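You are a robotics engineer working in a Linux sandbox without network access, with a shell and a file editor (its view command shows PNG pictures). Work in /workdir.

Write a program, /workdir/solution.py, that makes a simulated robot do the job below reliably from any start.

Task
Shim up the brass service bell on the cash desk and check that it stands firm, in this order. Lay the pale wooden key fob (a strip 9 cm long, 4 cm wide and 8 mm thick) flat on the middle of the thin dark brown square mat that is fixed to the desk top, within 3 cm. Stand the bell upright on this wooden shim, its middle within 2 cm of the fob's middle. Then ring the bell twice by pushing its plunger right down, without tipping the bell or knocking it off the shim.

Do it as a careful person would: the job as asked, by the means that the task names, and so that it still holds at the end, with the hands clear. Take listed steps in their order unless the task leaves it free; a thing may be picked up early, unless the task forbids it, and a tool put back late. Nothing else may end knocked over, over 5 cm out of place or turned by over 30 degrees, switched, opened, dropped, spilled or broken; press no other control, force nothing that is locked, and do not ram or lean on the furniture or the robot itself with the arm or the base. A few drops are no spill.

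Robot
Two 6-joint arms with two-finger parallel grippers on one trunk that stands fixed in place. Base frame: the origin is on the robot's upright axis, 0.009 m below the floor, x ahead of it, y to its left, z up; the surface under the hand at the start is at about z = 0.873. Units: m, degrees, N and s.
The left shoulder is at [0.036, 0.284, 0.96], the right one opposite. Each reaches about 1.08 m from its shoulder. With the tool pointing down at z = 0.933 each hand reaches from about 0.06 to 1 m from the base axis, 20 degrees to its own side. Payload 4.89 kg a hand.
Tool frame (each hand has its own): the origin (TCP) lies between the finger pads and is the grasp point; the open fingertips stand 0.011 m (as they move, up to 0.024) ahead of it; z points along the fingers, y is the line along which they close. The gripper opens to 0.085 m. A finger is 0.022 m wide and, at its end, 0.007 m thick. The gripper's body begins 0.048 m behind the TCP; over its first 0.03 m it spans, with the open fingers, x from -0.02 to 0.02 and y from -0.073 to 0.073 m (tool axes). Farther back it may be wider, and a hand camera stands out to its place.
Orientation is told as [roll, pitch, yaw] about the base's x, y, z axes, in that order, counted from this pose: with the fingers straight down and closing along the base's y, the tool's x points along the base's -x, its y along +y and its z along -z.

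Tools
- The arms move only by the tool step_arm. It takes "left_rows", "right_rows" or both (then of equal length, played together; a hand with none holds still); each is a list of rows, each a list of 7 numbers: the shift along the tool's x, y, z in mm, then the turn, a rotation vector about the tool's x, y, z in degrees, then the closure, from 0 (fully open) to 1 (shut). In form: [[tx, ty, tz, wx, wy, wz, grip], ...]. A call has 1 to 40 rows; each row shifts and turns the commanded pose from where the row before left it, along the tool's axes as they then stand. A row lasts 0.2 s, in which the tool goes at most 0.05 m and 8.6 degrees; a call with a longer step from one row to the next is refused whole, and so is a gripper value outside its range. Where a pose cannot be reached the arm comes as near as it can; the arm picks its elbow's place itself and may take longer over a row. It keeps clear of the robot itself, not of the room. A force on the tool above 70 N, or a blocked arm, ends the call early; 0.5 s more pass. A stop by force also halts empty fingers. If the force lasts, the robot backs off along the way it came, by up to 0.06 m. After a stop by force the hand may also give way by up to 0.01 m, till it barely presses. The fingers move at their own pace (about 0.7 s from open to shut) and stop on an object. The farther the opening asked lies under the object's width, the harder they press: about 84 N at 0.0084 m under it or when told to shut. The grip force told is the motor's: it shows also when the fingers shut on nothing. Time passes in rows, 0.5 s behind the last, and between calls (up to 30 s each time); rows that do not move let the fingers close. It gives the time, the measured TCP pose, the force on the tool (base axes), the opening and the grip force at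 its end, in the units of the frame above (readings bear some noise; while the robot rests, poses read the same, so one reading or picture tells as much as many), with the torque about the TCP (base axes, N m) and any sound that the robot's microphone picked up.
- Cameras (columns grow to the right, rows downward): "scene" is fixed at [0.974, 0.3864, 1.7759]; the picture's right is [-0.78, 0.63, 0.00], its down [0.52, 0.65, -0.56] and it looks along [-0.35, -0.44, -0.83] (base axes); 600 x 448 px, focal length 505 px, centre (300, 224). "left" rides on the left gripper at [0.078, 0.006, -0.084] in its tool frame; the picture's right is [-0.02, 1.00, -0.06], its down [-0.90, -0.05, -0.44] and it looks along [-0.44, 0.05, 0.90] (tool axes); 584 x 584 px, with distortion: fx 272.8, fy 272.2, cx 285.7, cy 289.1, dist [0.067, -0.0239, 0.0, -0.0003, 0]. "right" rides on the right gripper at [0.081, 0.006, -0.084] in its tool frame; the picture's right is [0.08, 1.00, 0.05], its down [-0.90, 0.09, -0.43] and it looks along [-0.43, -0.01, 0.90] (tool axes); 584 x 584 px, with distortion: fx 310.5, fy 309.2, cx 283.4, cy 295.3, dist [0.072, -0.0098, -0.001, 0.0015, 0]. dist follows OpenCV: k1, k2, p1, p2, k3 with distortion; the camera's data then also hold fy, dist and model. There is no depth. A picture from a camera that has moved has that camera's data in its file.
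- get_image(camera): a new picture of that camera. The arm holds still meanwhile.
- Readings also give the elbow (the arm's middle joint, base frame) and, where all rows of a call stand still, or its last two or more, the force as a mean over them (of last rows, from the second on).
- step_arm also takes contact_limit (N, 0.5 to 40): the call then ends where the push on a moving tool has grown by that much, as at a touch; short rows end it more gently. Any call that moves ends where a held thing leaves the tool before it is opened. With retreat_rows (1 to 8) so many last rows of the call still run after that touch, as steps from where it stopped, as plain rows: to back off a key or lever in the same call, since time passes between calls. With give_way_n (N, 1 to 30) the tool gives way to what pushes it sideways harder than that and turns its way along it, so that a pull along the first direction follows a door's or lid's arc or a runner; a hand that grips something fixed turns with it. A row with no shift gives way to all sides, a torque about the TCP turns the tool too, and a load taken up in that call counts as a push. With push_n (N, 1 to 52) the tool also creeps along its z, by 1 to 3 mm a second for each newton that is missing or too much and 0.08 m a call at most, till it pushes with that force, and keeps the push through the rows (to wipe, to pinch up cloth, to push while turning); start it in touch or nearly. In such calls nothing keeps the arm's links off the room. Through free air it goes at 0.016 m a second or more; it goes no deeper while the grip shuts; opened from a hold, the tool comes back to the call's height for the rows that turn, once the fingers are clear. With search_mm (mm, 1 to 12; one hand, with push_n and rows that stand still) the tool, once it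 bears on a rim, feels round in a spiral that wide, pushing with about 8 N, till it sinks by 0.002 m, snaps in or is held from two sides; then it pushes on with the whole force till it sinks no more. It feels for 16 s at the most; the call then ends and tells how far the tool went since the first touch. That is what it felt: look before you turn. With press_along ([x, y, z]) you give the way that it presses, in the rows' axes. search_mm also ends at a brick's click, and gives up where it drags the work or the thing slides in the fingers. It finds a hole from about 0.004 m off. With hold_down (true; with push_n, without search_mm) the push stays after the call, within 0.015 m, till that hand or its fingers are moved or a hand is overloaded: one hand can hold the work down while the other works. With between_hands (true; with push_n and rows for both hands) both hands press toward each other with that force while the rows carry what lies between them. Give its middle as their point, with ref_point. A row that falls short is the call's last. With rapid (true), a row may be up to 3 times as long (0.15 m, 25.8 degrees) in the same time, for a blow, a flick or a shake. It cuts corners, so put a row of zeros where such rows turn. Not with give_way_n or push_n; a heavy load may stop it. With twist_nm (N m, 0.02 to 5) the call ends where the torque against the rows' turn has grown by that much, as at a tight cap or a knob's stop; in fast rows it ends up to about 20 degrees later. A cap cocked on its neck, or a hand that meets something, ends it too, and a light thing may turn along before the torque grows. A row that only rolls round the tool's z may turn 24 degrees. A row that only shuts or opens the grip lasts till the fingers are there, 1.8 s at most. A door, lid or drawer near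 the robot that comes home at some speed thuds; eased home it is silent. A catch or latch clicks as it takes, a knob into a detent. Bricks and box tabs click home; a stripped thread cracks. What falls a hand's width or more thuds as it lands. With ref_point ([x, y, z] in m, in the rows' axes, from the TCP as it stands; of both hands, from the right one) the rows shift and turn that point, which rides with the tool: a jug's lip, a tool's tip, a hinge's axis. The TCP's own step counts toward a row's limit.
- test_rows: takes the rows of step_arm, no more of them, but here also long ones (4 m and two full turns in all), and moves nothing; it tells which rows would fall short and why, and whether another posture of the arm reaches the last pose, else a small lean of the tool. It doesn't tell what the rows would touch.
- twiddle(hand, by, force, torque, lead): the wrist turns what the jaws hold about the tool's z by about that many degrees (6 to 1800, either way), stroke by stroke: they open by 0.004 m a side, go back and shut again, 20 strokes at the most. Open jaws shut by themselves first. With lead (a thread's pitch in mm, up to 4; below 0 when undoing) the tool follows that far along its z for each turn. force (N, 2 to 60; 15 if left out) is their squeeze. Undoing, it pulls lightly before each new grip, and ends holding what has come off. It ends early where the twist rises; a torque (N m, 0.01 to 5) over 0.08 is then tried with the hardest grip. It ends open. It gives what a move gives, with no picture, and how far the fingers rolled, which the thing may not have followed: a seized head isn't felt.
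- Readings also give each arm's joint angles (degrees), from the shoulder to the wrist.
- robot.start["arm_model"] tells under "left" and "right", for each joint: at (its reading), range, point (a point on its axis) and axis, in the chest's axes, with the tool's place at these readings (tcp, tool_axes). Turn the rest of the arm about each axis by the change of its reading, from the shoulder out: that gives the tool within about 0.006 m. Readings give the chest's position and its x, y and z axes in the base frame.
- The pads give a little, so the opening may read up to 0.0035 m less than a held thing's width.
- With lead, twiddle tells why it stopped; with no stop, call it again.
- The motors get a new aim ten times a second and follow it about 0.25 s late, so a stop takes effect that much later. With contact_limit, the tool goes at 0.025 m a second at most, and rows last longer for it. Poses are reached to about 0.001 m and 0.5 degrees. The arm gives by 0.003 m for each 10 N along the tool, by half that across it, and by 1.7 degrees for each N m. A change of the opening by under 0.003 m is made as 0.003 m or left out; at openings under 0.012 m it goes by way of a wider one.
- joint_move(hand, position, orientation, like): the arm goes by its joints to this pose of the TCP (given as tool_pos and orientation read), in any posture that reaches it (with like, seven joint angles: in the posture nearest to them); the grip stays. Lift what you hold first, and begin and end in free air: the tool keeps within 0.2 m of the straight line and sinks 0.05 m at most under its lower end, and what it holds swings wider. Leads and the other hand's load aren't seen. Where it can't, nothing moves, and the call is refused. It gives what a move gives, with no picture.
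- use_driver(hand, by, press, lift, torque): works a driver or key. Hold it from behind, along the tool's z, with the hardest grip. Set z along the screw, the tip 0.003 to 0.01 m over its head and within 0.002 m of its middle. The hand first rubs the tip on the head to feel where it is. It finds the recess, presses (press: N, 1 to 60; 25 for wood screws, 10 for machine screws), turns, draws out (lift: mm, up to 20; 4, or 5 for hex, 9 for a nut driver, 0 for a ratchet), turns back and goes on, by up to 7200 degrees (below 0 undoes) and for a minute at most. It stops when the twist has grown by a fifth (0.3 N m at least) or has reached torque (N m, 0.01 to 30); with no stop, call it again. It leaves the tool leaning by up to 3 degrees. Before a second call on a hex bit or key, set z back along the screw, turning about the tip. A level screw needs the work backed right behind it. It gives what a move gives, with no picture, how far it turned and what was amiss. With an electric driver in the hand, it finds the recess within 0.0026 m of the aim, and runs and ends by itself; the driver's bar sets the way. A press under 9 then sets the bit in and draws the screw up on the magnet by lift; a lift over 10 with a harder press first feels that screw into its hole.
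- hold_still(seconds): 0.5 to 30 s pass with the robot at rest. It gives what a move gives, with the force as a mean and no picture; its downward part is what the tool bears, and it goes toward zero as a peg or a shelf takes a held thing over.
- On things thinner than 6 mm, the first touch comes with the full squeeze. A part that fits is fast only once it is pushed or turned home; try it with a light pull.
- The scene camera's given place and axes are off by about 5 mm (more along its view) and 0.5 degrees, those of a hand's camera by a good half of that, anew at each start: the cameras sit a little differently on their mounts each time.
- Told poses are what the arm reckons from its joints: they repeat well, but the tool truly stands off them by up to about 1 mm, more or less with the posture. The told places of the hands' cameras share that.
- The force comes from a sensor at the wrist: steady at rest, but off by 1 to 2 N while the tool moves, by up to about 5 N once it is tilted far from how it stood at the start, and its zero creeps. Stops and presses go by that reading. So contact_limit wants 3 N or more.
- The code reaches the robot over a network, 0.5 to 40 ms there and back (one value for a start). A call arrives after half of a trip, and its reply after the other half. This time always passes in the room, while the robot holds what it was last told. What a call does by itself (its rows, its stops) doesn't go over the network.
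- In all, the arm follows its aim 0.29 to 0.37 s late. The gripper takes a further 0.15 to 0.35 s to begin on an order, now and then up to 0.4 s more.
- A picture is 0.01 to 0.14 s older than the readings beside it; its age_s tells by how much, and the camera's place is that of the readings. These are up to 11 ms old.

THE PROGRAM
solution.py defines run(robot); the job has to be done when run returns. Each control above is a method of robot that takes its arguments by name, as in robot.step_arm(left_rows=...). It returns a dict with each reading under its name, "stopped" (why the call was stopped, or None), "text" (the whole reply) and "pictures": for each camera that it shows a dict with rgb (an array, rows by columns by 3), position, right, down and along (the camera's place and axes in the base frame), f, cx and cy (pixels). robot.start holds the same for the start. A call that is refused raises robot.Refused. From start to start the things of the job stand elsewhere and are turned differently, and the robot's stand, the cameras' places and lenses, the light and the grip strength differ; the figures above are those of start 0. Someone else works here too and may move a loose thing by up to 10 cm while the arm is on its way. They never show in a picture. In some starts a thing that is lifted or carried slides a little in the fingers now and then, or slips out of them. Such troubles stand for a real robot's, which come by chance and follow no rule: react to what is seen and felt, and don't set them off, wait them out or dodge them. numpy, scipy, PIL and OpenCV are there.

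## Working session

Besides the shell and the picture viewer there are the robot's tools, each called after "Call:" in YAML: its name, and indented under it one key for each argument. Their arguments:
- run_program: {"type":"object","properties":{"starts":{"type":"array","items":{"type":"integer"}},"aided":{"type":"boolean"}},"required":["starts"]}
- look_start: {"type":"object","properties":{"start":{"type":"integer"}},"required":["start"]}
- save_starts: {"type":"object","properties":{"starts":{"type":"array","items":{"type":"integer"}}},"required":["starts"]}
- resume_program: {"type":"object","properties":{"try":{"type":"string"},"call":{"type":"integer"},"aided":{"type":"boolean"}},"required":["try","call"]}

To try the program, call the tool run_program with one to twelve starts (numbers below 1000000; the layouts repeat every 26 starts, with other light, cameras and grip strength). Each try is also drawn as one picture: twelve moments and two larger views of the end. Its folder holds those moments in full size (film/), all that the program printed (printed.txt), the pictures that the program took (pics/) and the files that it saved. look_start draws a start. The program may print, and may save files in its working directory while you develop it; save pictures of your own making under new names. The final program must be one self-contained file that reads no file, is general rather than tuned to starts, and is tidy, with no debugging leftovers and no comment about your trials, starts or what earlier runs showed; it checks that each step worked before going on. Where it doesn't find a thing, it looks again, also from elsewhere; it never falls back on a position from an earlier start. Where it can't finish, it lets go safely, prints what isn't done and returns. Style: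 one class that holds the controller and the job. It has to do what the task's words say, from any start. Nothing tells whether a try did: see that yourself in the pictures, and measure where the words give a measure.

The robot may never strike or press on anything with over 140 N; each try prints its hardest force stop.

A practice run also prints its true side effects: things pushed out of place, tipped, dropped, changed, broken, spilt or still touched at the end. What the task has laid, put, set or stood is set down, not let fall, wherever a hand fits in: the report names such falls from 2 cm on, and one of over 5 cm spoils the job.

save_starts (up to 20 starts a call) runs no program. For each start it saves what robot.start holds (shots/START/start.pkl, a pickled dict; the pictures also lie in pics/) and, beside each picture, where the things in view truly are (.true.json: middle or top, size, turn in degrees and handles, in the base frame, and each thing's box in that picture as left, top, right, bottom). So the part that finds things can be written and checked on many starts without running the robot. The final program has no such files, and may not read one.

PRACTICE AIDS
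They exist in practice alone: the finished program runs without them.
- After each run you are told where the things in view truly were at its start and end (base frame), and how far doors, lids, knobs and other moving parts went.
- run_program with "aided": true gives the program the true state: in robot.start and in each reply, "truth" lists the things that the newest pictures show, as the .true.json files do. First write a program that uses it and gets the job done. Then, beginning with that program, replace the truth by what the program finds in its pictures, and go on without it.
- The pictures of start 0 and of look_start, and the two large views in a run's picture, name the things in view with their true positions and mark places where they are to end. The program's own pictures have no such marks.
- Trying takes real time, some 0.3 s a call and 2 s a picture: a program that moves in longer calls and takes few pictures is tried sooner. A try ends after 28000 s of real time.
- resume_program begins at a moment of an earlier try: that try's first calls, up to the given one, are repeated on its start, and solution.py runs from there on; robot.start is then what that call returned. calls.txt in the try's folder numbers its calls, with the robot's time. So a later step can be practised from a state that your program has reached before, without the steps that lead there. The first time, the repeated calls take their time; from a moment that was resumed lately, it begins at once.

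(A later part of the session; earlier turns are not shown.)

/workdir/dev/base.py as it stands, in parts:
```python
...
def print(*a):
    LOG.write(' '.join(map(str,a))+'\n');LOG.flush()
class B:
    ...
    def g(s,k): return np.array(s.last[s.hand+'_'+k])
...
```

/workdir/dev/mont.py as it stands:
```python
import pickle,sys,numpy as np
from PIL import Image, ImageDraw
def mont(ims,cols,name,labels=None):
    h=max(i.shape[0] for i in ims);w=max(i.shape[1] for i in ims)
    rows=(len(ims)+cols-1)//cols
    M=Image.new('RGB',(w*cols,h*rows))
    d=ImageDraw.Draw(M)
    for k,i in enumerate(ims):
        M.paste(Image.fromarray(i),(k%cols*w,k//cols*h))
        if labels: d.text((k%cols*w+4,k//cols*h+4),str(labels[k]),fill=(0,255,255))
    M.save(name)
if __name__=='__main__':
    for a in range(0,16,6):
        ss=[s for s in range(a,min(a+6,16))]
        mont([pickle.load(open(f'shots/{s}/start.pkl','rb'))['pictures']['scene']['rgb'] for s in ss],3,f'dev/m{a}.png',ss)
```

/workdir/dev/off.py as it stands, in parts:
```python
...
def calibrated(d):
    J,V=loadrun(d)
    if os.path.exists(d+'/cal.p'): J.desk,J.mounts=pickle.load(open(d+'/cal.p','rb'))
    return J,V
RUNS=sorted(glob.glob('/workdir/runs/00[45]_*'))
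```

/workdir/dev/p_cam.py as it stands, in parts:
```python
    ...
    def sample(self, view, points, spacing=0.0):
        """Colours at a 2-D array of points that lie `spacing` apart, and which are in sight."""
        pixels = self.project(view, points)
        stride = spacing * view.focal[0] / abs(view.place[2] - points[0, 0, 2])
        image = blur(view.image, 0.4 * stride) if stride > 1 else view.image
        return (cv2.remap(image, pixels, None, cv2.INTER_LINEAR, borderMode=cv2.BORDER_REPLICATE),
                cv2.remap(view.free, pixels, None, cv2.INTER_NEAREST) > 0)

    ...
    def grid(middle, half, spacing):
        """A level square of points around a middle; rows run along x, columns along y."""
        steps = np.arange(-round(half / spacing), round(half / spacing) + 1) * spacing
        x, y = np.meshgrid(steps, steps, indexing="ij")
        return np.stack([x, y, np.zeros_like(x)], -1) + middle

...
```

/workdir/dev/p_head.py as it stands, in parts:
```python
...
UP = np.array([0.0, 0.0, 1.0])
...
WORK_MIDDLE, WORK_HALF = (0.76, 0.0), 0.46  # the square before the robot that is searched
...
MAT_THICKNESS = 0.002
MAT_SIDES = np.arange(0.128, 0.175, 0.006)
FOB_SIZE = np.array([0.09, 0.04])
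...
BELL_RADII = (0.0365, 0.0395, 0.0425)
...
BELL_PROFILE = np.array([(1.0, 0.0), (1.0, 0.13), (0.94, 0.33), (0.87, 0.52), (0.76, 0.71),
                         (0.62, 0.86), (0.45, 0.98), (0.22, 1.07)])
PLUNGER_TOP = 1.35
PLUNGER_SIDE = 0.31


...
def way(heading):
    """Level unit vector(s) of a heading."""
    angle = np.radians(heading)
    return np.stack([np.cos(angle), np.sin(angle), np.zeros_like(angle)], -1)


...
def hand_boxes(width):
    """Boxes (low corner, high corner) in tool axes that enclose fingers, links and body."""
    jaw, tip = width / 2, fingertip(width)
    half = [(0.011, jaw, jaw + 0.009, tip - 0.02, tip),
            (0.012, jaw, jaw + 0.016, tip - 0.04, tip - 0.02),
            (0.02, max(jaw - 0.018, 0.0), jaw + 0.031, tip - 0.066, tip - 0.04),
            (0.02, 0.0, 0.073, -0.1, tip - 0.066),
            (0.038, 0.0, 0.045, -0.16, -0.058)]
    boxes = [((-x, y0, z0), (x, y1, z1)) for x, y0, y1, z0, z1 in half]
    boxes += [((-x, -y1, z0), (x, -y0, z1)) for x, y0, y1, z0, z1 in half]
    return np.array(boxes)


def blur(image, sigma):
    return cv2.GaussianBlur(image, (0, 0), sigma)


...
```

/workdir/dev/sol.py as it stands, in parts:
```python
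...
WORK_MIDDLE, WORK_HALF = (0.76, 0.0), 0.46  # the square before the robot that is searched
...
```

View /workdir/dev/show.png

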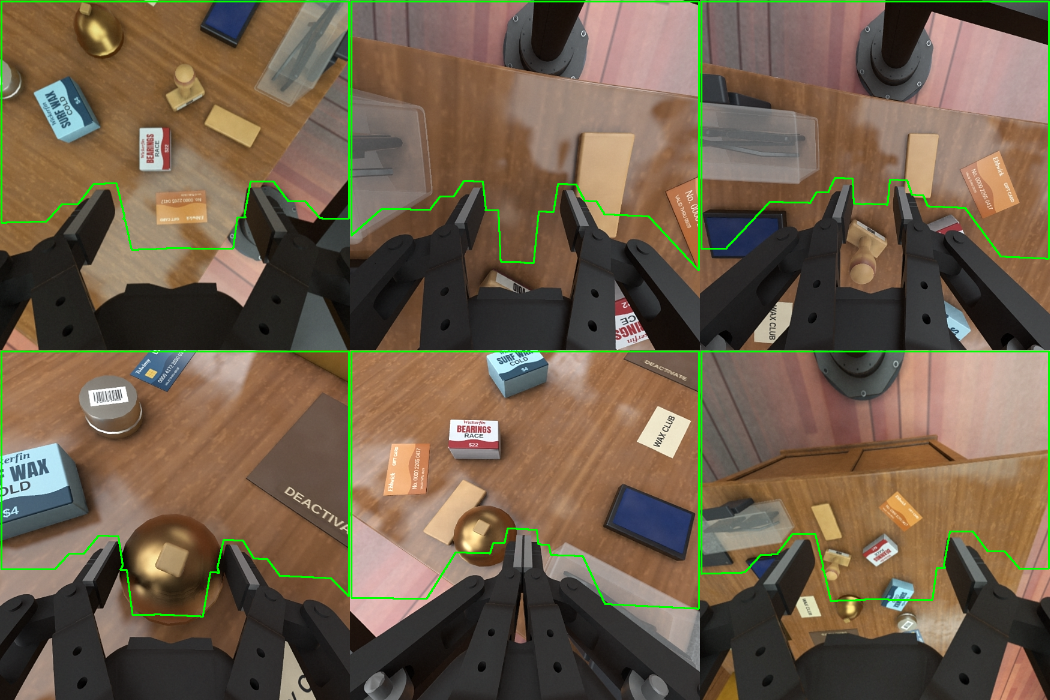

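```bash
cd /workdir/dev; python3 - <<'E'
s=open('p_head.py').read()
a=s.index("    half = [(0.011");b=s.index("    boxes = [((-x, y0")
s=s[:a]+"""    half = [(0.011, jaw, jaw + 0.009, tip - 0.02, tip),
            (0.011, jaw, jaw + 0.016, tip - 0.045, tip - 0.02),
            (0.015, max(jaw - 0.004, 0.0), jaw + 0.031, tip - 0.07, tip - 0.045),
            (0.02, 0.0, 0.073, -0.1, -0.058),
            (0.038, 0.0, 0.045, -0.16, -0.078)]
"""+s[b:]
s=s.replace("PLUNGER_SIDE = 0.31\n","PLUNGER_SIDE = 0.31\n")
open('p_head.py','w').write(s)
E
cat > p_find.py <<'E'

    # ------------------------------------------------------------------ finding things
    # A thing has a kind, a place (the middle of its top face; for the bell, of its foot),
    # a heading and a size (length and width; for the bell, its radius).

    def slopes(self, view, points, spacing):
        """Colour gradients along x and y on a grid (zero where hidden), and what is in sight."""
        colours, seen = self.sample(view, points, spacing)
        seen = ndimage.binary_erosion(seen, iterations=2)
        return np.stack(np.gradient(blur(colours, 1.0), axis=(0, 1))) * seen[..., None], seen

    @staticmethod
    def peaks(score, count):
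        cells = np.argwhere((score == ndimage.maximum_filter(score, 11)) & (score > 0))
        return sorted(map(tuple, cells), key=lambda cell: -score[cell])[:count]

    def guess_slabs(self, kind, views, middle, half):
        """Places where four straight edges enclose a rectangle the size of the mat or the fob."""
        spacing = 0.002
        points = self.grid(middle, half + 0.08, spacing)
        sizes = np.outer(MAT_SIDES, [1, 1]) if kind == "mat" else np.outer([0.93, 1, 1.07], FOB_SIZE)
        slopes, seen = zip(*(self.slopes(view, points, spacing) for view in views))
        slope = sum(slopes) / np.maximum(sum(seen), 1)[..., None].astype(np.float32)
        count = len(points)
        best, shape = np.zeros((count, count)), np.zeros((count, count, 3))

        def edge_strength(along, length):
            reach = int(0.4 * length / spacing)
            line = np.zeros((2 * reach + 1, 2 * reach + 1), np.float32)
            cells = np.round(reach + np.outer(np.linspace(-reach, reach, 200), along[:2])).astype(int)
            np.add.at(line, tuple(cells.T), 1 / 200)
            across = cv2.filter2D(slope[0] * along[1] - slope[1] * along[0], -1, line)
            return np.tanh(np.linalg.norm(across, axis=2) / 0.1)

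        def shifted(image, offset):
            move = np.float32([[1, 0, offset[1] / spacing], [0, 1, offset[0] / spacing]])
            return cv2.warpAffine(image, move, (count, count))

        for heading in np.arange(0.0, 90, 3) if kind == "mat" else np.arange(0.0, 180, 6):
            along, across = way(heading).astype(np.float32), way(heading + 90).astype(np.float32)
            sides, ends = edge_strength(along, sizes[0, 0]), edge_strength(across, sizes[0, 1])
            for length, width in sizes:
                score = (shifted(sides, across * width / 2) * shifted(sides, -across * width / 2)
                         * shifted(ends, along * length / 2) * shifted(ends, -along * length / 2))
                shape[score > best] = heading, length, width
                best = np.maximum(best, score)
        return [SimpleNamespace(kind=kind, place=points[cell], heading=shape[cell][0], size=shape[cell][1:])
                for cell in self.peaks(best, 10)]

    def guess_bells(self, views, middle, half):
        """Places where edges run round the outline that a bell would have in each view."""
        spacing = 0.002
        points = self.grid(middle, half + 0.08, spacing)
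        places = points[::2, ::2].astype(np.float32)
        votes, voters = np.zeros((2, len(BELL_RADII), *places.shape[:2]))
        for view in views:
            slope, seen = self.slopes(view, points, spacing)
            offset = places - self.eye(view)[0]
            for normal in way(np.arange(0.0, 360, 15)).astype(np.float32):
                square = np.linalg.norm(slope[0] * normal[0] + slope[1] * normal[1], axis=2)
                askew = np.linalg.norm(slope[0] * normal[1] - slope[1] * normal[0], axis=2)
                edge = np.dstack([np.maximum(square - 2 * askew, 0) / (square + 0.05), seen])
                for k, radius in enumerate(BELL_RADII):
                    reach = self.bell_shadow(radius, offset @ normal, -offset[0, 0, 2]).max(0)
                    cells = (places + reach[..., None] * normal - points[0, 0]) / spacing
                    found = cv2.remap(edge, cells[..., 1::-1].astype(np.float32), None, cv2.INTER_LINEAR)
                    votes[k] += found[..., 0]
                    voters[k] += found[..., 1]
        score = votes / (voters + 10)
        return [SimpleNamespace(kind="bell", place=places[cell].astype(float), heading=0.0,
                                size=np.array([BELL_RADII[score.argmax(0)[cell]]]))
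                for cell in self.peaks(score.max(0), 6)]

    @staticmethod
    def bell_shadow(radius, aside, height):
        """For each ring of the bell, how far from its axis it hides the desk from an eye."""
        return np.array([(aside + r) * height / (height - z) - aside for r, z in BELL_PROFILE * radius])

    def outline(self, thing, view):
        """Points on a thing's outline as a view would show it, and their outward normals."""
        if thing.kind == "bell":
            normals = way(np.arange(0.0, 360, 7.5))
            offset = thing.place - self.eye(view)[0]
            ring = self.bell_shadow(thing.size[0], normals @ offset, -offset[2]).argmax(0)
            radius, height = (BELL_PROFILE[ring] * thing.size[0]).T
            return thing.place + normals * radius[:, None] + UP * height[:, None], normals
        side = np.repeat(np.arange(4), 12)
        normals = way(thing.heading + 90.0 * side)
        out = thing.size[side % 2] / 2
        aside = np.tile(np.linspace(-0.41, 0.41, 12), 4) * thing.size[1 - side % 2]
        return thing.place + normals * out[:, None] + np.cross(UP, normals) * aside[:, None], normals

    def edges(self, thing, view, reach):
        """Planes through the eye that touch the edges found within `reach` of the outline.

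        Their normals are scaled so that distances from them come out in pixels.
        """
        points, normals = self.outline(thing, view)
        eye = self.eye(view)[0]
        pixel = np.linalg.norm(thing.place - eye) / view.focal[0]
        reach = max(reach, 2.5 * pixel)
        offsets = np.arange(-reach - 2 * pixel, reach + 2 * pixel, pixel / 4)
        tangents = np.cross(UP, normals)
        rays = points[:, None] + normals[:, None] * offsets[:, None]
        strips = [self.sample(view, rays + tangents[:, None] * pixel * k) for k in (-2, -1, 0, 1, 2)]
        colours, seen = np.mean([s[0] for s in strips], 0), strips[2][1].all(1)
        steep = np.linalg.norm(ndimage.gaussian_filter1d(colours, 3, axis=1, order=1), axis=2) * 4
        crests = steep * (steep == ndimage.maximum_filter1d(steep, 5, axis=1)) * (abs(offsets) < reach)
        best = np.arange(len(points)), (crests * np.exp(-(offsets / reach) ** 2)).argmax(1)
        planes = np.cross(rays[best] - eye, tangents)
        planes /= np.linalg.norm(planes, axis=1, keepdims=True) * max(pixel, 0.0007)
        return SimpleNamespace(view=view, eye=eye, planes=planes, seen=seen,
                               found=seen & (crests[best] > 0.015))

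    def fit(self, guess, views, reach=0.006, free_height=False):
        """Fit a thing's outline to the edges in the views; its support is the share that fits."""
        def varied(values):
            return SimpleNamespace(
                kind=guess.kind, place=guess.place + values[:3] * [1e-3, 1e-3, 1e-3 * free_height],
                heading=guess.heading + values[3], size=guess.size + values[4:] * 1e-3)

        def gaps(thing, edges):
            return ((self.outline(thing, edges.view)[0] - edges.eye) * edges.planes).sum(1)

        def misses(values):
            thing = varied(values)
            return np.concatenate([0.05 * values] + [gaps(thing, e)[e.found] for e in sightings])

        values = np.zeros(4 + len(guess.size))
        for share in (1.0, 0.6, 0.4):
            sightings = [self.edges(varied(values), view, reach * share) for view in views]
            sightings = [e for e in sightings if e.seen.mean() > 0.4]
            values = least_squares(misses, values, loss="cauchy", f_scale=0.7, max_nfev=12).x
        thing = varied(values)
        shares = [(e.found & (abs(gaps(thing, e)) < 1)).sum() / e.seen.sum() for e in sightings]
        thing.views = [e.view for e, share in zip(sightings, shares) if share > 0.55]
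        thing.support = np.mean(sorted(shares)[len(shares) // 3:]) if shares else 0.0
        return thing

    def colours(self, thing, view):
        """Colours on a thing's middle, on its border and on the desk around it."""
        points, normals = self.outline(thing, view)
        middle = points.mean(0)
        bands = [middle + (points - middle) * np.linspace(low, high, 10)[:, None, None]
                 for low, high in ((0.05, 0.5), (0.6, 0.85))]
        bands.append(points + normals * np.linspace(0.007, 0.016, 4)[:, None, None])
        return [colours[seen] if seen.any() else colours[0]
                for colours, seen in (self.sample(view, band) for band in bands)]

    def traits(self, thing, view):
        """How a thing looks against the desk: lighter, warmer, two-toned and patterned."""
        middle, border, around = self.colours(thing, view)
        face = np.concatenate([middle, border])
        colours, seen = self.sample(view, self.grid(thing.place, 0.15, 0.01))
        tint = np.median(face, 0) - np.median(colours[seen], 0)
        light = np.median(face.mean(1)) - np.median(around.mean(1))
        two_tone = np.linalg.norm(np.median(middle, 0) - np.median(border, 0))
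        return light, tint[0] - tint[2], two_tone, np.ptp(np.percentile(face[:, 2], [3, 97]))
E
cat > t2.py <<'E'
from off import *
N={'mat':'label deactivator pad','fob':'wooden key fob','bell':'service bell'}
for kind in sys.argv[1:]:
  for d in RUNS:
    J,V=calibrated(d);T=V[3].T[N[kind]];tp=np.array(T.get('centre',T.get('top')))
    vs=V[3:8];t=time.time()
    mid=[*WORK_MIDDLE,J.desk+{'mat':.002,'fob':.008,'bell':0}[kind]]
    G=J.guess_bells(vs,mid,.4) if kind=='bell' else J.guess_slabs(kind,vs,mid,.4)
    t1=time.time();F=[J.fit(g,vs) for g in G];t2=time.time()
    out=[]
    for i,f in enumerate(F):
        if not f.views: continue
        tr=np.median([J.traits(f,v) for v in f.views],0);e=(f.place-tp)[:2]*1000
        ok=np.linalg.norm(e)<10
        out.append((-ok,-f.support) if 0 else (not ok,-f.support,f"#{i} {e.round(1) if ok else ''} {f.size*1000} s{f.support:.2f} n{len(f.views)} "+' '.join(f'{x:.2f}' for x in tr)))
    print(kind,d.split('start')[-1],f'{t1-t:.1f} {t2-t1:.1f}',' | '.join(o[2] for o in sorted(out)[:3]))
E
python3 t2.py mat fob bell
```

```text
mat 13 2.8 0.4 #0  [144.1 144.9] s0.96 n3 -0.13 -0.15 0.22 0.56 | #5  [143.8 143.7] s0.95 n2 -0.19 0.09 0.33 0.65 | #3  [144.9 143.9] s0.95 n3 -0.09 0.12 0.42 0.79
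mat 7 2.7 0.4 #2 [-1.  -0.6] [151.9 152.1] s1.00 n4 -0.21 -0.29 0.00 0.36 | #0  [160.2 160.3] s1.00 n3 -0.62 -0.44 0.19 0.48 | #6  [127.7 128.2] s0.97 n3 -0.26 -0.40 0.13 0.46
mat 1 2.8 0.5 #2 [ 0.2 -1.2] [165.2 165. ] s1.00 n5 -0.21 -0.33 0.01 0.32 | #0  [174.3 174.4] s1.00 n4 -0.69 -0.27 0.34 0.62 | #4  [139.  137.9] s0.96 n4 -0.29 -0.21 0.21 0.61
mat 10 2.8 0.5 #0 [-0.9 -0.2] [165.3 164.8] s1.00 n5 -0.21 -0.34 0.01 0.38 | #1  [174.2 174.6] s1.00 n5 -0.38 -0.38 0.35 0.57 | #2  [138.5 139.1] s0.94 n5 -0.25 -0.29 0.17 0.54
mat 12 2.9 0.4 #1 [-1.1 -0.2] [155.6 155.5] s1.00 n4 -0.22 -0.32 0.01 0.31 | #0  [164.3 164.3] s1.00 n3 -0.49 -0.30 0.21 0.32 | #9  [130.6 131.4] s0.93 n4 -0.36 -0.26 0.21 0.33
mat 14 2.8 0.4 #4 [1.2 0.9] [155.8 156. ] s1.00 n4 -0.17 -0.42 0.01 0.24 | #0  [164.9 164.9] s1.00 n3 -0.48 -0.47 0.41 0.34 | #6  [131.1 131.4] s0.96 n3 -0.34 -0.39 0.34 0.33
mat 15 2.7 0.4 #5 [-1.8 -0.1] [154.8 154.2] s1.00 n5 -0.21 -0.32 0.02 0.44 | #0  [162.1 162.6] s1.00 n5 -0.68 -0.51 0.23 0.47 | #9  [128.7 129.9] s0.96 n5 -0.40 -0.41 0.16 0.46
mat 3 2.8 0.4 #4 [-0.9  0.3] [149.5 149.6] s1.00 n5 -0.17 -0.27 0.01 0.34 | #0  [157.5 157.8] s1.00 n4 -0.37 -0.47 0.27 0.45 | #7  [157.4 153.9] s0.93 n3 -0.30 -0.45 0.13 0.67
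mat 5 2.8 0.5 #9 [-0.1 -0.1] [154.5 153.6] s1.00 n5 -0.17 -0.28 0.01 0.37 | #0  [162.1 161.9] s1.00 n5 -0.64 -0.37 0.20 0.36 | #3  [125.2 128.5] s0.89 n3 0.60 -0.58 0.99 1.06
mat 6 2.8 0.4 #8 [ 0.8 -0.4] [151.4 151.3] s1.00 n5 -0.16 -0.29 0.01 0.33 | #0  [159.5 159.5] s1.00 n5 -0.63 -0.18 0.29 0.54 | #4  [127.1 127.1] s0.94 n5 -0.34 -0.10 0.27 0.57
mat 8 2.7 0.5 #1 [-2.  -0.2] [151.6 151.1] s1.00 n5 -0.34 -0.39 0.01 0.42 | #0  [159.6 159.7] s1.00 n4 -0.48 -0.43 0.25 0.42 | #6  [127.2 127.5] s0.94 n4 -0.22 -0.37 0.26 0.41
fob 13 1.8 0.3 #1 [-0.2  0.5] [95.  41.6] s1.00 n3 0.31 0.12 0.01 0.07 | #0  [96.1 45.2] s0.83 n1 0.88 -0.27 1.53 1.00 | #3  [80.8 38. ] s0.81 n1 -1.04 0.27 0.04 1.95
fob 7 1.8 0.5 #0 [-1.2  1.1] [83.2 37.1] s0.99 n4 0.47 0.03 0.01 0.12 | #4  [78.4 37.5] s0.88 n2 0.55 -0.43 0.83 1.09 | #9  [84. 37.] s0.82 n2 0.21 -0.48 0.40 0.46
fob 1 1.8 0.5 #0 [0.4 0.6] [90.8 39.5] s1.00 n3 0.41 0.06 0.00 0.10 | #7  [81.9 46.1] s0.90 n2 0.44 -0.56 0.01 1.00 | #1  [91.2 36.4] s0.81 n3 0.63 -0.47 0.02 0.98
fob 10 1.8 0.4 #0 [0.1 0.4] [91.3 39.6] s1.00 n3 0.34 0.11 0.01 0.08 | #4  [87.1 39.9] s0.80 n2 0.62 -0.40 1.05 0.72 | #6  [83.9 40.5] s0.75 n1 -0.07 0.51 0.01 2.15
fob 12 1.8 0.5 #0 [-1.6  0.1] [85.7 37.9] s1.00 n3 0.53 -0.10 0.01 0.10 | #4  [93.6 48.6] s0.90 n1 0.53 -0.59 0.35 1.04 | #7  [77.7 37.3] s0.87 n1 0.23 -0.58 0.02 0.87
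fob 14 1.8 0.4 #6 [0.2 0.3] [85.4 37.3] s1.00 n3 0.20 -0.05 0.01 0.11 | #3  [86.3 38.8] s0.85 n1 0.71 -0.41 1.12 0.84 | #1  [86.  33.4] s0.77 n3 0.65 -0.67 0.01 0.74
fob 15 1.8 0.5 #0 [-2.1  0.9] [85.9 37.6] s1.00 n3 0.48 -0.07 0.02 0.09 | #3  [80.6 41.2] s0.85 n2 0.10 -1.31 0.12 0.33 | #5  [87.2 38.3] s0.82 n4 0.40 -0.56 0.67 0.44
fob 3 1.8 0.3 #0 [-0.5  0.6] [82.6 36.3] s0.99 n3 0.54 -0.12 0.01 0.09 | #7  [81.4 36.9] s0.90 n1 0.02 -0.06 0.42 1.01 | #3  [82.2 38.7] s0.88 n1 0.38 0.22 0.48 1.04
fob 5 1.8 0.5 #0 [-1.5 -0. ] [84.8 37. ] s0.98 n5 0.47 0.09 0.01 0.11 | #7  [76.4 36.6] s0.82 n3 0.43 -0.55 0.01 0.83 | #8  [76.2 40. ] s0.79 n3 0.48 -0.52 0.01 0.83
fob 6 1.8 0.5 #0 [-0.4  0.4] [83.7 36.4] s1.00 n3 0.43 0.10 0.01 0.11 | #7  [79.2 38.2] s1.00 n2 0.33 0.28 0.03 0.52 | #4  [76.  38.1] s0.88 n2 0.51 -0.38 0.50 1.09
fob 8 1.7 0.6 #0 [-2.1  0.5] [83.4 36.5] s0.97 n5 0.41 0.17 0.01 0.10 | #3  [78.8 37.7] s0.86 n3 -0.09 -1.36 0.09 0.41 | #4  [84.  35.1] s0.80 n3 0.45 -0.45 0.70 0.45
bell 13 1.6 0.3 #0 [0.5 0.5] [42.6] s0.95 n5 -0.16 0.09 0.87 1.59 | #5  [39.2] s0.77 n1 0.02 -0.01 0.36 1.42 | #4  [35.3] s0.59 n2 0.05 -0.02 1.05 1.78
bell 7 1.6 0.3 #0 [-0.2 -0. ] [37.5] s0.92 n5 -0.01 0.01 1.43 1.58 | #2  [41.8] s0.83 n2 0.29 -0.64 0.36 1.31 | #3  [39.7] s0.79 n3 0.34 -0.66 0.38 1.23
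bell 1 1.7 0.3 #0 [ 1.  -0.4] [40.9] s0.95 n5 -0.25 0.18 1.30 1.75 | #4  [36.9] s0.80 n2 0.24 -0.54 0.22 1.22 | #2  [36.9] s0.76 n2 0.28 -0.58 0.15 1.31
bell 10 1.7 0.3 #0 [-0.1  0.5] [40.8] s0.92 n5 -0.11 0.10 0.58 1.86 | #1  [39.3] s0.85 n4 0.51 -0.54 0.57 1.70 | #5  [39.5] s0.79 n1 0.39 -0.76 0.10 1.51
bell 12 1.6 0.4 #0 [-0.5  0.3] [38.4] s0.95 n5 -0.01 0.10 1.27 1.72 | #3  [38.6] s0.60 n3 0.07 -0.57 0.27 1.61 | #1  [36.1] s0.58 n1 0.50 -0.61 0.38 1.15
bell 14 1.7 0.3 #0 [1.3 0.3] [38.7] s0.96 n5 -0.15 0.04 1.14 1.77 | #2  [36.2] s0.76 n2 0.29 -0.72 0.19 1.45 | #5  [39.6] s0.68 n2 0.41 -0.64 0.13 1.42
bell 15 1.7 0.3 #0 [-1.2  0.1] [38.] s0.90 n5 -0.12 0.06 1.11 1.89 | #1  [35.5] s0.79 n2 0.54 -0.56 0.79 1.81 | #3  [39.1] s0.65 n2 0.37 -0.77 0.20 1.35
bell 3 1.7 0.3 #0 [0.3 1.1] [36.8] s0.90 n5 -0.08 0.01 1.26 1.79 | #4  [37.7] s0.80 n2 0.25 -0.67 0.28 1.08 | #2  [37.2] s0.58 n1 -0.27 -1.56 0.03 0.51
bell 5 1.7 0.3 #0 [0.7 0.5] [38.1] s0.93 n5 -0.12 0.21 1.24 1.71 | #5  [39.8] s0.80 n3 0.33 -0.61 0.33 1.07 | #4  [35.2] s0.74 n3 0.32 -0.64 0.15 1.15
bell 6 1.8 0.3 #0 [ 1.1 -0.6] [37.4] s0.94 n5 -0.24 0.21 0.94 1.72 | #2  [36.8] s0.71 n4 0.47 -0.60 0.21 1.09 | #5  [36.8] s0.61 n1 0.33 0.32 0.09 0.73
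bell 8 1.7 0.3 #0 [-1.5  0.5] [37.4] s0.92 n5 -0.15 0.15 1.45 1.98 | #2  [38.] s0.79 n3 0.34 -0.57 0.32 1.29 | #4  [38.3] s0.76 n3 0.31 -0.61 0.26 1.30
```

```bash
cd /workdir/dev; ls; python3 - <<'E'
s=open('p_head.py').read()
s=s.replace("np.arange(0.128, 0.175, 0.006)","np.arange(0.142, 0.18, 0.006)")
open('p_head.py','w').write(s)
s=open('p_find.py').read()
s=s.replace("""        return [SimpleNamespace(kind=kind, place=points[cell], heading=shape[cell][0], size=shape[cell][1:])
                for cell in self.peaks(best, 10)]""","""        busy = blur(np.linalg.norm(slope, axis=(0, 3)), 0.15 * sizes[0, 1] / spacing)
        return [SimpleNamespace(kind=kind, place=points[cell], heading=shape[cell][0], size=shape[cell][1:])
                for cell in self.peaks(best / (busy + 0.02), 12)]""").replace("axis=2) / 0.1)","axis=2) / 0.07)")
open('p_find.py','w').write(s)
E
python3 t2.py mat fob | cut -c1-150
```

```text
base.py
bells.png
e1.py
e2.py
e3.py
kin.py
kin_part.py
m0.png
m12.png
m6.png
mont.py
off.py
p_cam.py
p_find.py
p_head.py
show.png
show.py
sol.py
t1.py
t2.py
mat 13 2.0 0.4 #1 [-0.3  1.1] [172.3 172.1] s1.00 n3 -0.13 -0.21 0.01 0.32 | #0  [181.6 181.4] s1.00 n3 -0.49 -0.15 0.25 0.70 | #2  [144.1 144.8] s0.9
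mat 7 1.9 0.5 #0 [-1.  -0.6] [151.9 152. ] s1.00 n4 -0.21 -0.30 0.00 0.36 | #1  [160.2 160.3] s1.00 n3 -0.62 -0.44 0.19 0.48 | #2  [160.3 155.8] s0.96
mat 1 1.9 0.5 #0 [ 0.2 -1.2] [165.2 165. ] s1.00 n5 -0.21 -0.33 0.01 0.32 | #1  [174.3 174.4] s1.00 n4 -0.69 -0.27 0.34 0.62 | #5  [139.1 137.9] s0.97
mat 10 1.9 0.6 #0 [-0.9 -0.2] [165.3 164.8] s1.00 n5 -0.21 -0.34 0.01 0.37 | #1  [174.2 174.6] s1.00 n5 -0.38 -0.38 0.35 0.57 | #3  [174.9 170.1] s0.9
mat 12 1.9 0.5 #1 [-1.1 -0.2] [155.6 155.5] s1.00 n4 -0.22 -0.32 0.01 0.31 | #0  [164.3 164.3] s1.00 n3 -0.49 -0.30 0.21 0.32 | #3  [164.2 160. ] s0.9
mat 14 1.9 0.5 #0 [1.2 0.9] [155.8 156. ] s1.00 n4 -0.17 -0.42 0.01 0.23 | #1  [165. 165.] s1.00 n3 -0.48 -0.47 0.41 0.34 | #10  [164.8 169.5] s0.93 n
mat 15 1.9 0.6 #0 [-1.8 -0.2] [154.9 154.2] s1.00 n5 -0.21 -0.32 0.02 0.44 | #1  [162.1 162.6] s1.00 n5 -0.68 -0.51 0.23 0.47 | #2  [162.2 158.9] s0.9
mat 3 1.9 0.5 #1 [-0.9  0.3] [149.5 149.6] s1.00 n5 -0.17 -0.27 0.01 0.34 | #0  [157.4 157.8] s1.00 n4 -0.37 -0.47 0.26 0.45 | #3  [157.5 153.8] s0.92
mat 5 2.0 0.5 #1 [-0.1 -0.1] [154.5 153.6] s1.00 n5 -0.17 -0.28 0.01 0.37 | #0  [162.1 161.9] s1.00 n5 -0.64 -0.37 0.21 0.36 | #8  [159.9 168.8] s0.93
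mat 6 2.0 0.6 #1 [ 0.8 -0.4] [151.4 151.3] s1.00 n5 -0.16 -0.29 0.01 0.33 | #0  [159.5 159.5] s1.00 n5 -0.63 -0.18 0.29 0.54 | #9  [180.3 184.8] s0.99
mat 8 1.9 0.5 #0 [-2.  -0.2] [151.6 151.1] s1.00 n5 -0.34 -0.39 0.01 0.41 | #1  [159.6 159.7] s1.00 n4 -0.48 -0.43 0.25 0.42 | #4  [159.5 155.1] s0.90
fob 13 1.8 0.4 #0 [-0.2  0.5] [95.  41.6] s1.00 n3 0.31 0.12 0.01 0.07 | #8  [81.8 35. ] s1.00 n1 0.19 0.12 0.01 0.07 | #1  [91.4 40.6] s0.90 n1 0.27 
fob 7 1.8 0.5 #0 [-0.2  2.6] [86.6 37.1] s0.89 n4 0.46 0.03 0.01 0.13 | #11  [80.2 38.3] s0.82 n3 0.24 0.24 0.03 0.70 | #1  [95.2 48.9] s0.81 n3 -0.32
fob 1 1.8 0.5 #0 [0.4 0.6] [90.8 39.5] s1.00 n3 0.41 0.06 0.00 0.10 | #6  [81.5 45.1] s0.85 n2 0.44 -0.57 0.01 1.03 | #3  [91.2 36.5] s0.82 n3 0.63 -0
fob 10 1.7 0.4 #0 [0.2 0.4] [91.3 39.6] s1.00 n3 0.34 0.11 0.01 0.08 | #4  [86.7 39.7] s0.88 n2 0.63 -0.40 1.05 0.72 | #8  [79.5 42.3] s0.83 n1 -0.95 
fob 12 1.8 0.4 #0 [-1.6  0.1] [85.7 37.9] s1.00 n3 0.53 -0.10 0.01 0.10 | #9  [93.6 48.6] s0.90 n1 0.53 -0.59 0.35 1.04 | #5  [99.5 47.5] s0.81 n1 -0.
fob 14 1.8 0.4 #1 [0.2 0.3] [85.4 37.3] s1.00 n3 0.20 -0.05 0.01 0.11 | #7  [97.9 40.6] s0.79 n1 -0.66 0.51 0.03 0.70 | #5  [92.  50.6] s0.77 n1 -1.52
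fob 15 1.8 0.6 #0 [-2.1  0.9] [85.9 37.6] s1.00 n3 0.48 -0.07 0.02 0.09 | #8  [81.1 39.1] s0.88 n2 0.32 0.09 0.02 0.56 | #9  [80.6 41.3] s0.83 n2 0.10
fob 3 1.7 0.4 #0 [-0.5  0.6] [82.6 36.3] s0.99 n3 0.54 -0.12 0.01 0.09 | #1  [80.2 48.2] s0.77 n1 0.29 -0.45 0.01 0.93 | #7  [87.4 40.3] s0.75 n2 0.46
fob 5 1.7 0.6 #0 [-1.5 -0. ] [84.8 37. ] s0.98 n5 0.47 0.09 0.01 0.11 | #5  [76.4 36.6] s0.82 n3 0.43 -0.55 0.01 0.83 | #11  [84.  39.1] s0.82 n2 -0.0
fob 6 1.8 0.6 #0 [-0.4  0.4] [83.7 36.4] s1.00 n3 0.43 0.10 0.01 0.11 | #5  [79.2 38.2] s1.00 n2 0.33 0.28 0.03 0.52 | #3  [79.9 39.6] s0.82 n4 0.41 -
fob 8 1.8 0.6 #2 [-2.2  0.5] [83.4 36.5] s0.97 n5 0.41 0.17 0.01 0.10 | #6  [80.  37.5] s0.81 n3 -0.06 -1.47 0.22 0.60 | #3  [80.5 37.1] s0.80 n3 0.46
```

```bash
cd /workdir/dev; cat > p_map.py <<'E'

    def map_clutter(self, views):
        """Points on top of whatever stands on the desk: where the views agree above its level."""
        spacing, heights = 0.003, np.arange(-0.008, 0.105, 0.004)
        points = self.grid([*WORK_MIDDLE, self.desk], WORK_HALF, spacing).astype(np.float32)
        agreement = []
        for height in heights:
            total = energy = count = 0
            for view in views:
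                colours, seen = self.sample(view, points + UP * height, spacing)
                seen = ndimage.binary_erosion(seen, iterations=2)
                pattern = np.tanh((colours - blur(colours, 2.0)) / 0.15) * seen[..., None]
                total, energy, count = total + pattern, energy + (pattern ** 2).sum(2), count + seen
            shared = blur((total ** 2).sum(2) - energy, 1.5)
            agreement.append(shared / blur((count - 1) * (energy + 0.02 * count) + 0.1, 1.5) * (count > 2))
        agreement = np.array(agreement)
        height, sure = heights[agreement.argmax(0)], agreement.max(0)
        raised = (height > 0.01) & (height < heights[-1]) & (sure > 0.3) & (sure > agreement[2] + 0.1)
        labels, count = ndimage.label(raised)
        weight = ndimage.sum(sure - 0.3, labels, np.arange(count + 1))
        raised &= weight[labels] > 2.5
        return points[raised] + UP * height[raised][:, None]
E
cat > t3.py <<'E'
from off import *
ims=[]
for d in [RUNS[i] for i in map(int,sys.argv[1:])]:
    J,V=calibrated(d);t=time.time();P=J.map_clutter(V[1:8]);print(d,time.time()-t,len(P))
    sp=.0012;g=J.grid([.72,-.02,J.desk],.33,sp)
    A=[J.sample(v,g,sp) for v in V[3:8]]
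    im=np.nanmedian([np.where(s[...,None],c,np.nan) for c,s in A],0);im=np.nan_to_num(np.exp(im)-12).clip(0,255).astype(np.uint8)
    im=np.ascontiguousarray(np.dstack([im.mean(2).astype(np.uint8)]*3))
    px=lambda p:(int((p[1]-g[0,0,1])/sp),int((p[0]-g[0,0,0])/sp))
    col=lambda h:tuple(int(x) for x in cv2.applyColorMap(np.uint8([[min(255,h/.1*255)]]),cv2.COLORMAP_JET)[0,0,::-1])
    for p in P: cv2.circle(im,px(p),1,col(p[2]-J.desk),-1)
    for T in V[7].T.values():
        if 'foot_top_z' in T and T['foot_top_z'][1]-J.desk>.01:
            c=np.array(T['centre']);h=T['foot_top_z'][1]-J.desk
            q=[px(c+way(T['yaw'])*T['size'][0]/2*a+way(T['yaw']+90)*T['size'][1]/2*b) for a,b in[(1,1),(1,-1),(-1,-1),(-1,1)]]
            cv2.polylines(im,[np.array(q)],True,col(h),1)
    ims.append(im)
mont(ims,3,'show.png')
E
python3 t3.py 0 1 5 6 7 10 2>&1 | grep -v -i 'warn\|nanmedian'
```

```text
/workdir/runs/004_start13 2.152261257171631 8677
/workdir/runs/004_start7 1.8408780097961426 5579
/workdir/runs/005_start14 1.7838058471679688 4475
/workdir/runs/005_start15 1.818237543106079 5381
/workdir/runs/005_start3 1.8530032634735107 4799
/workdir/runs/005_start8 1.7332205772399902 5280
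```

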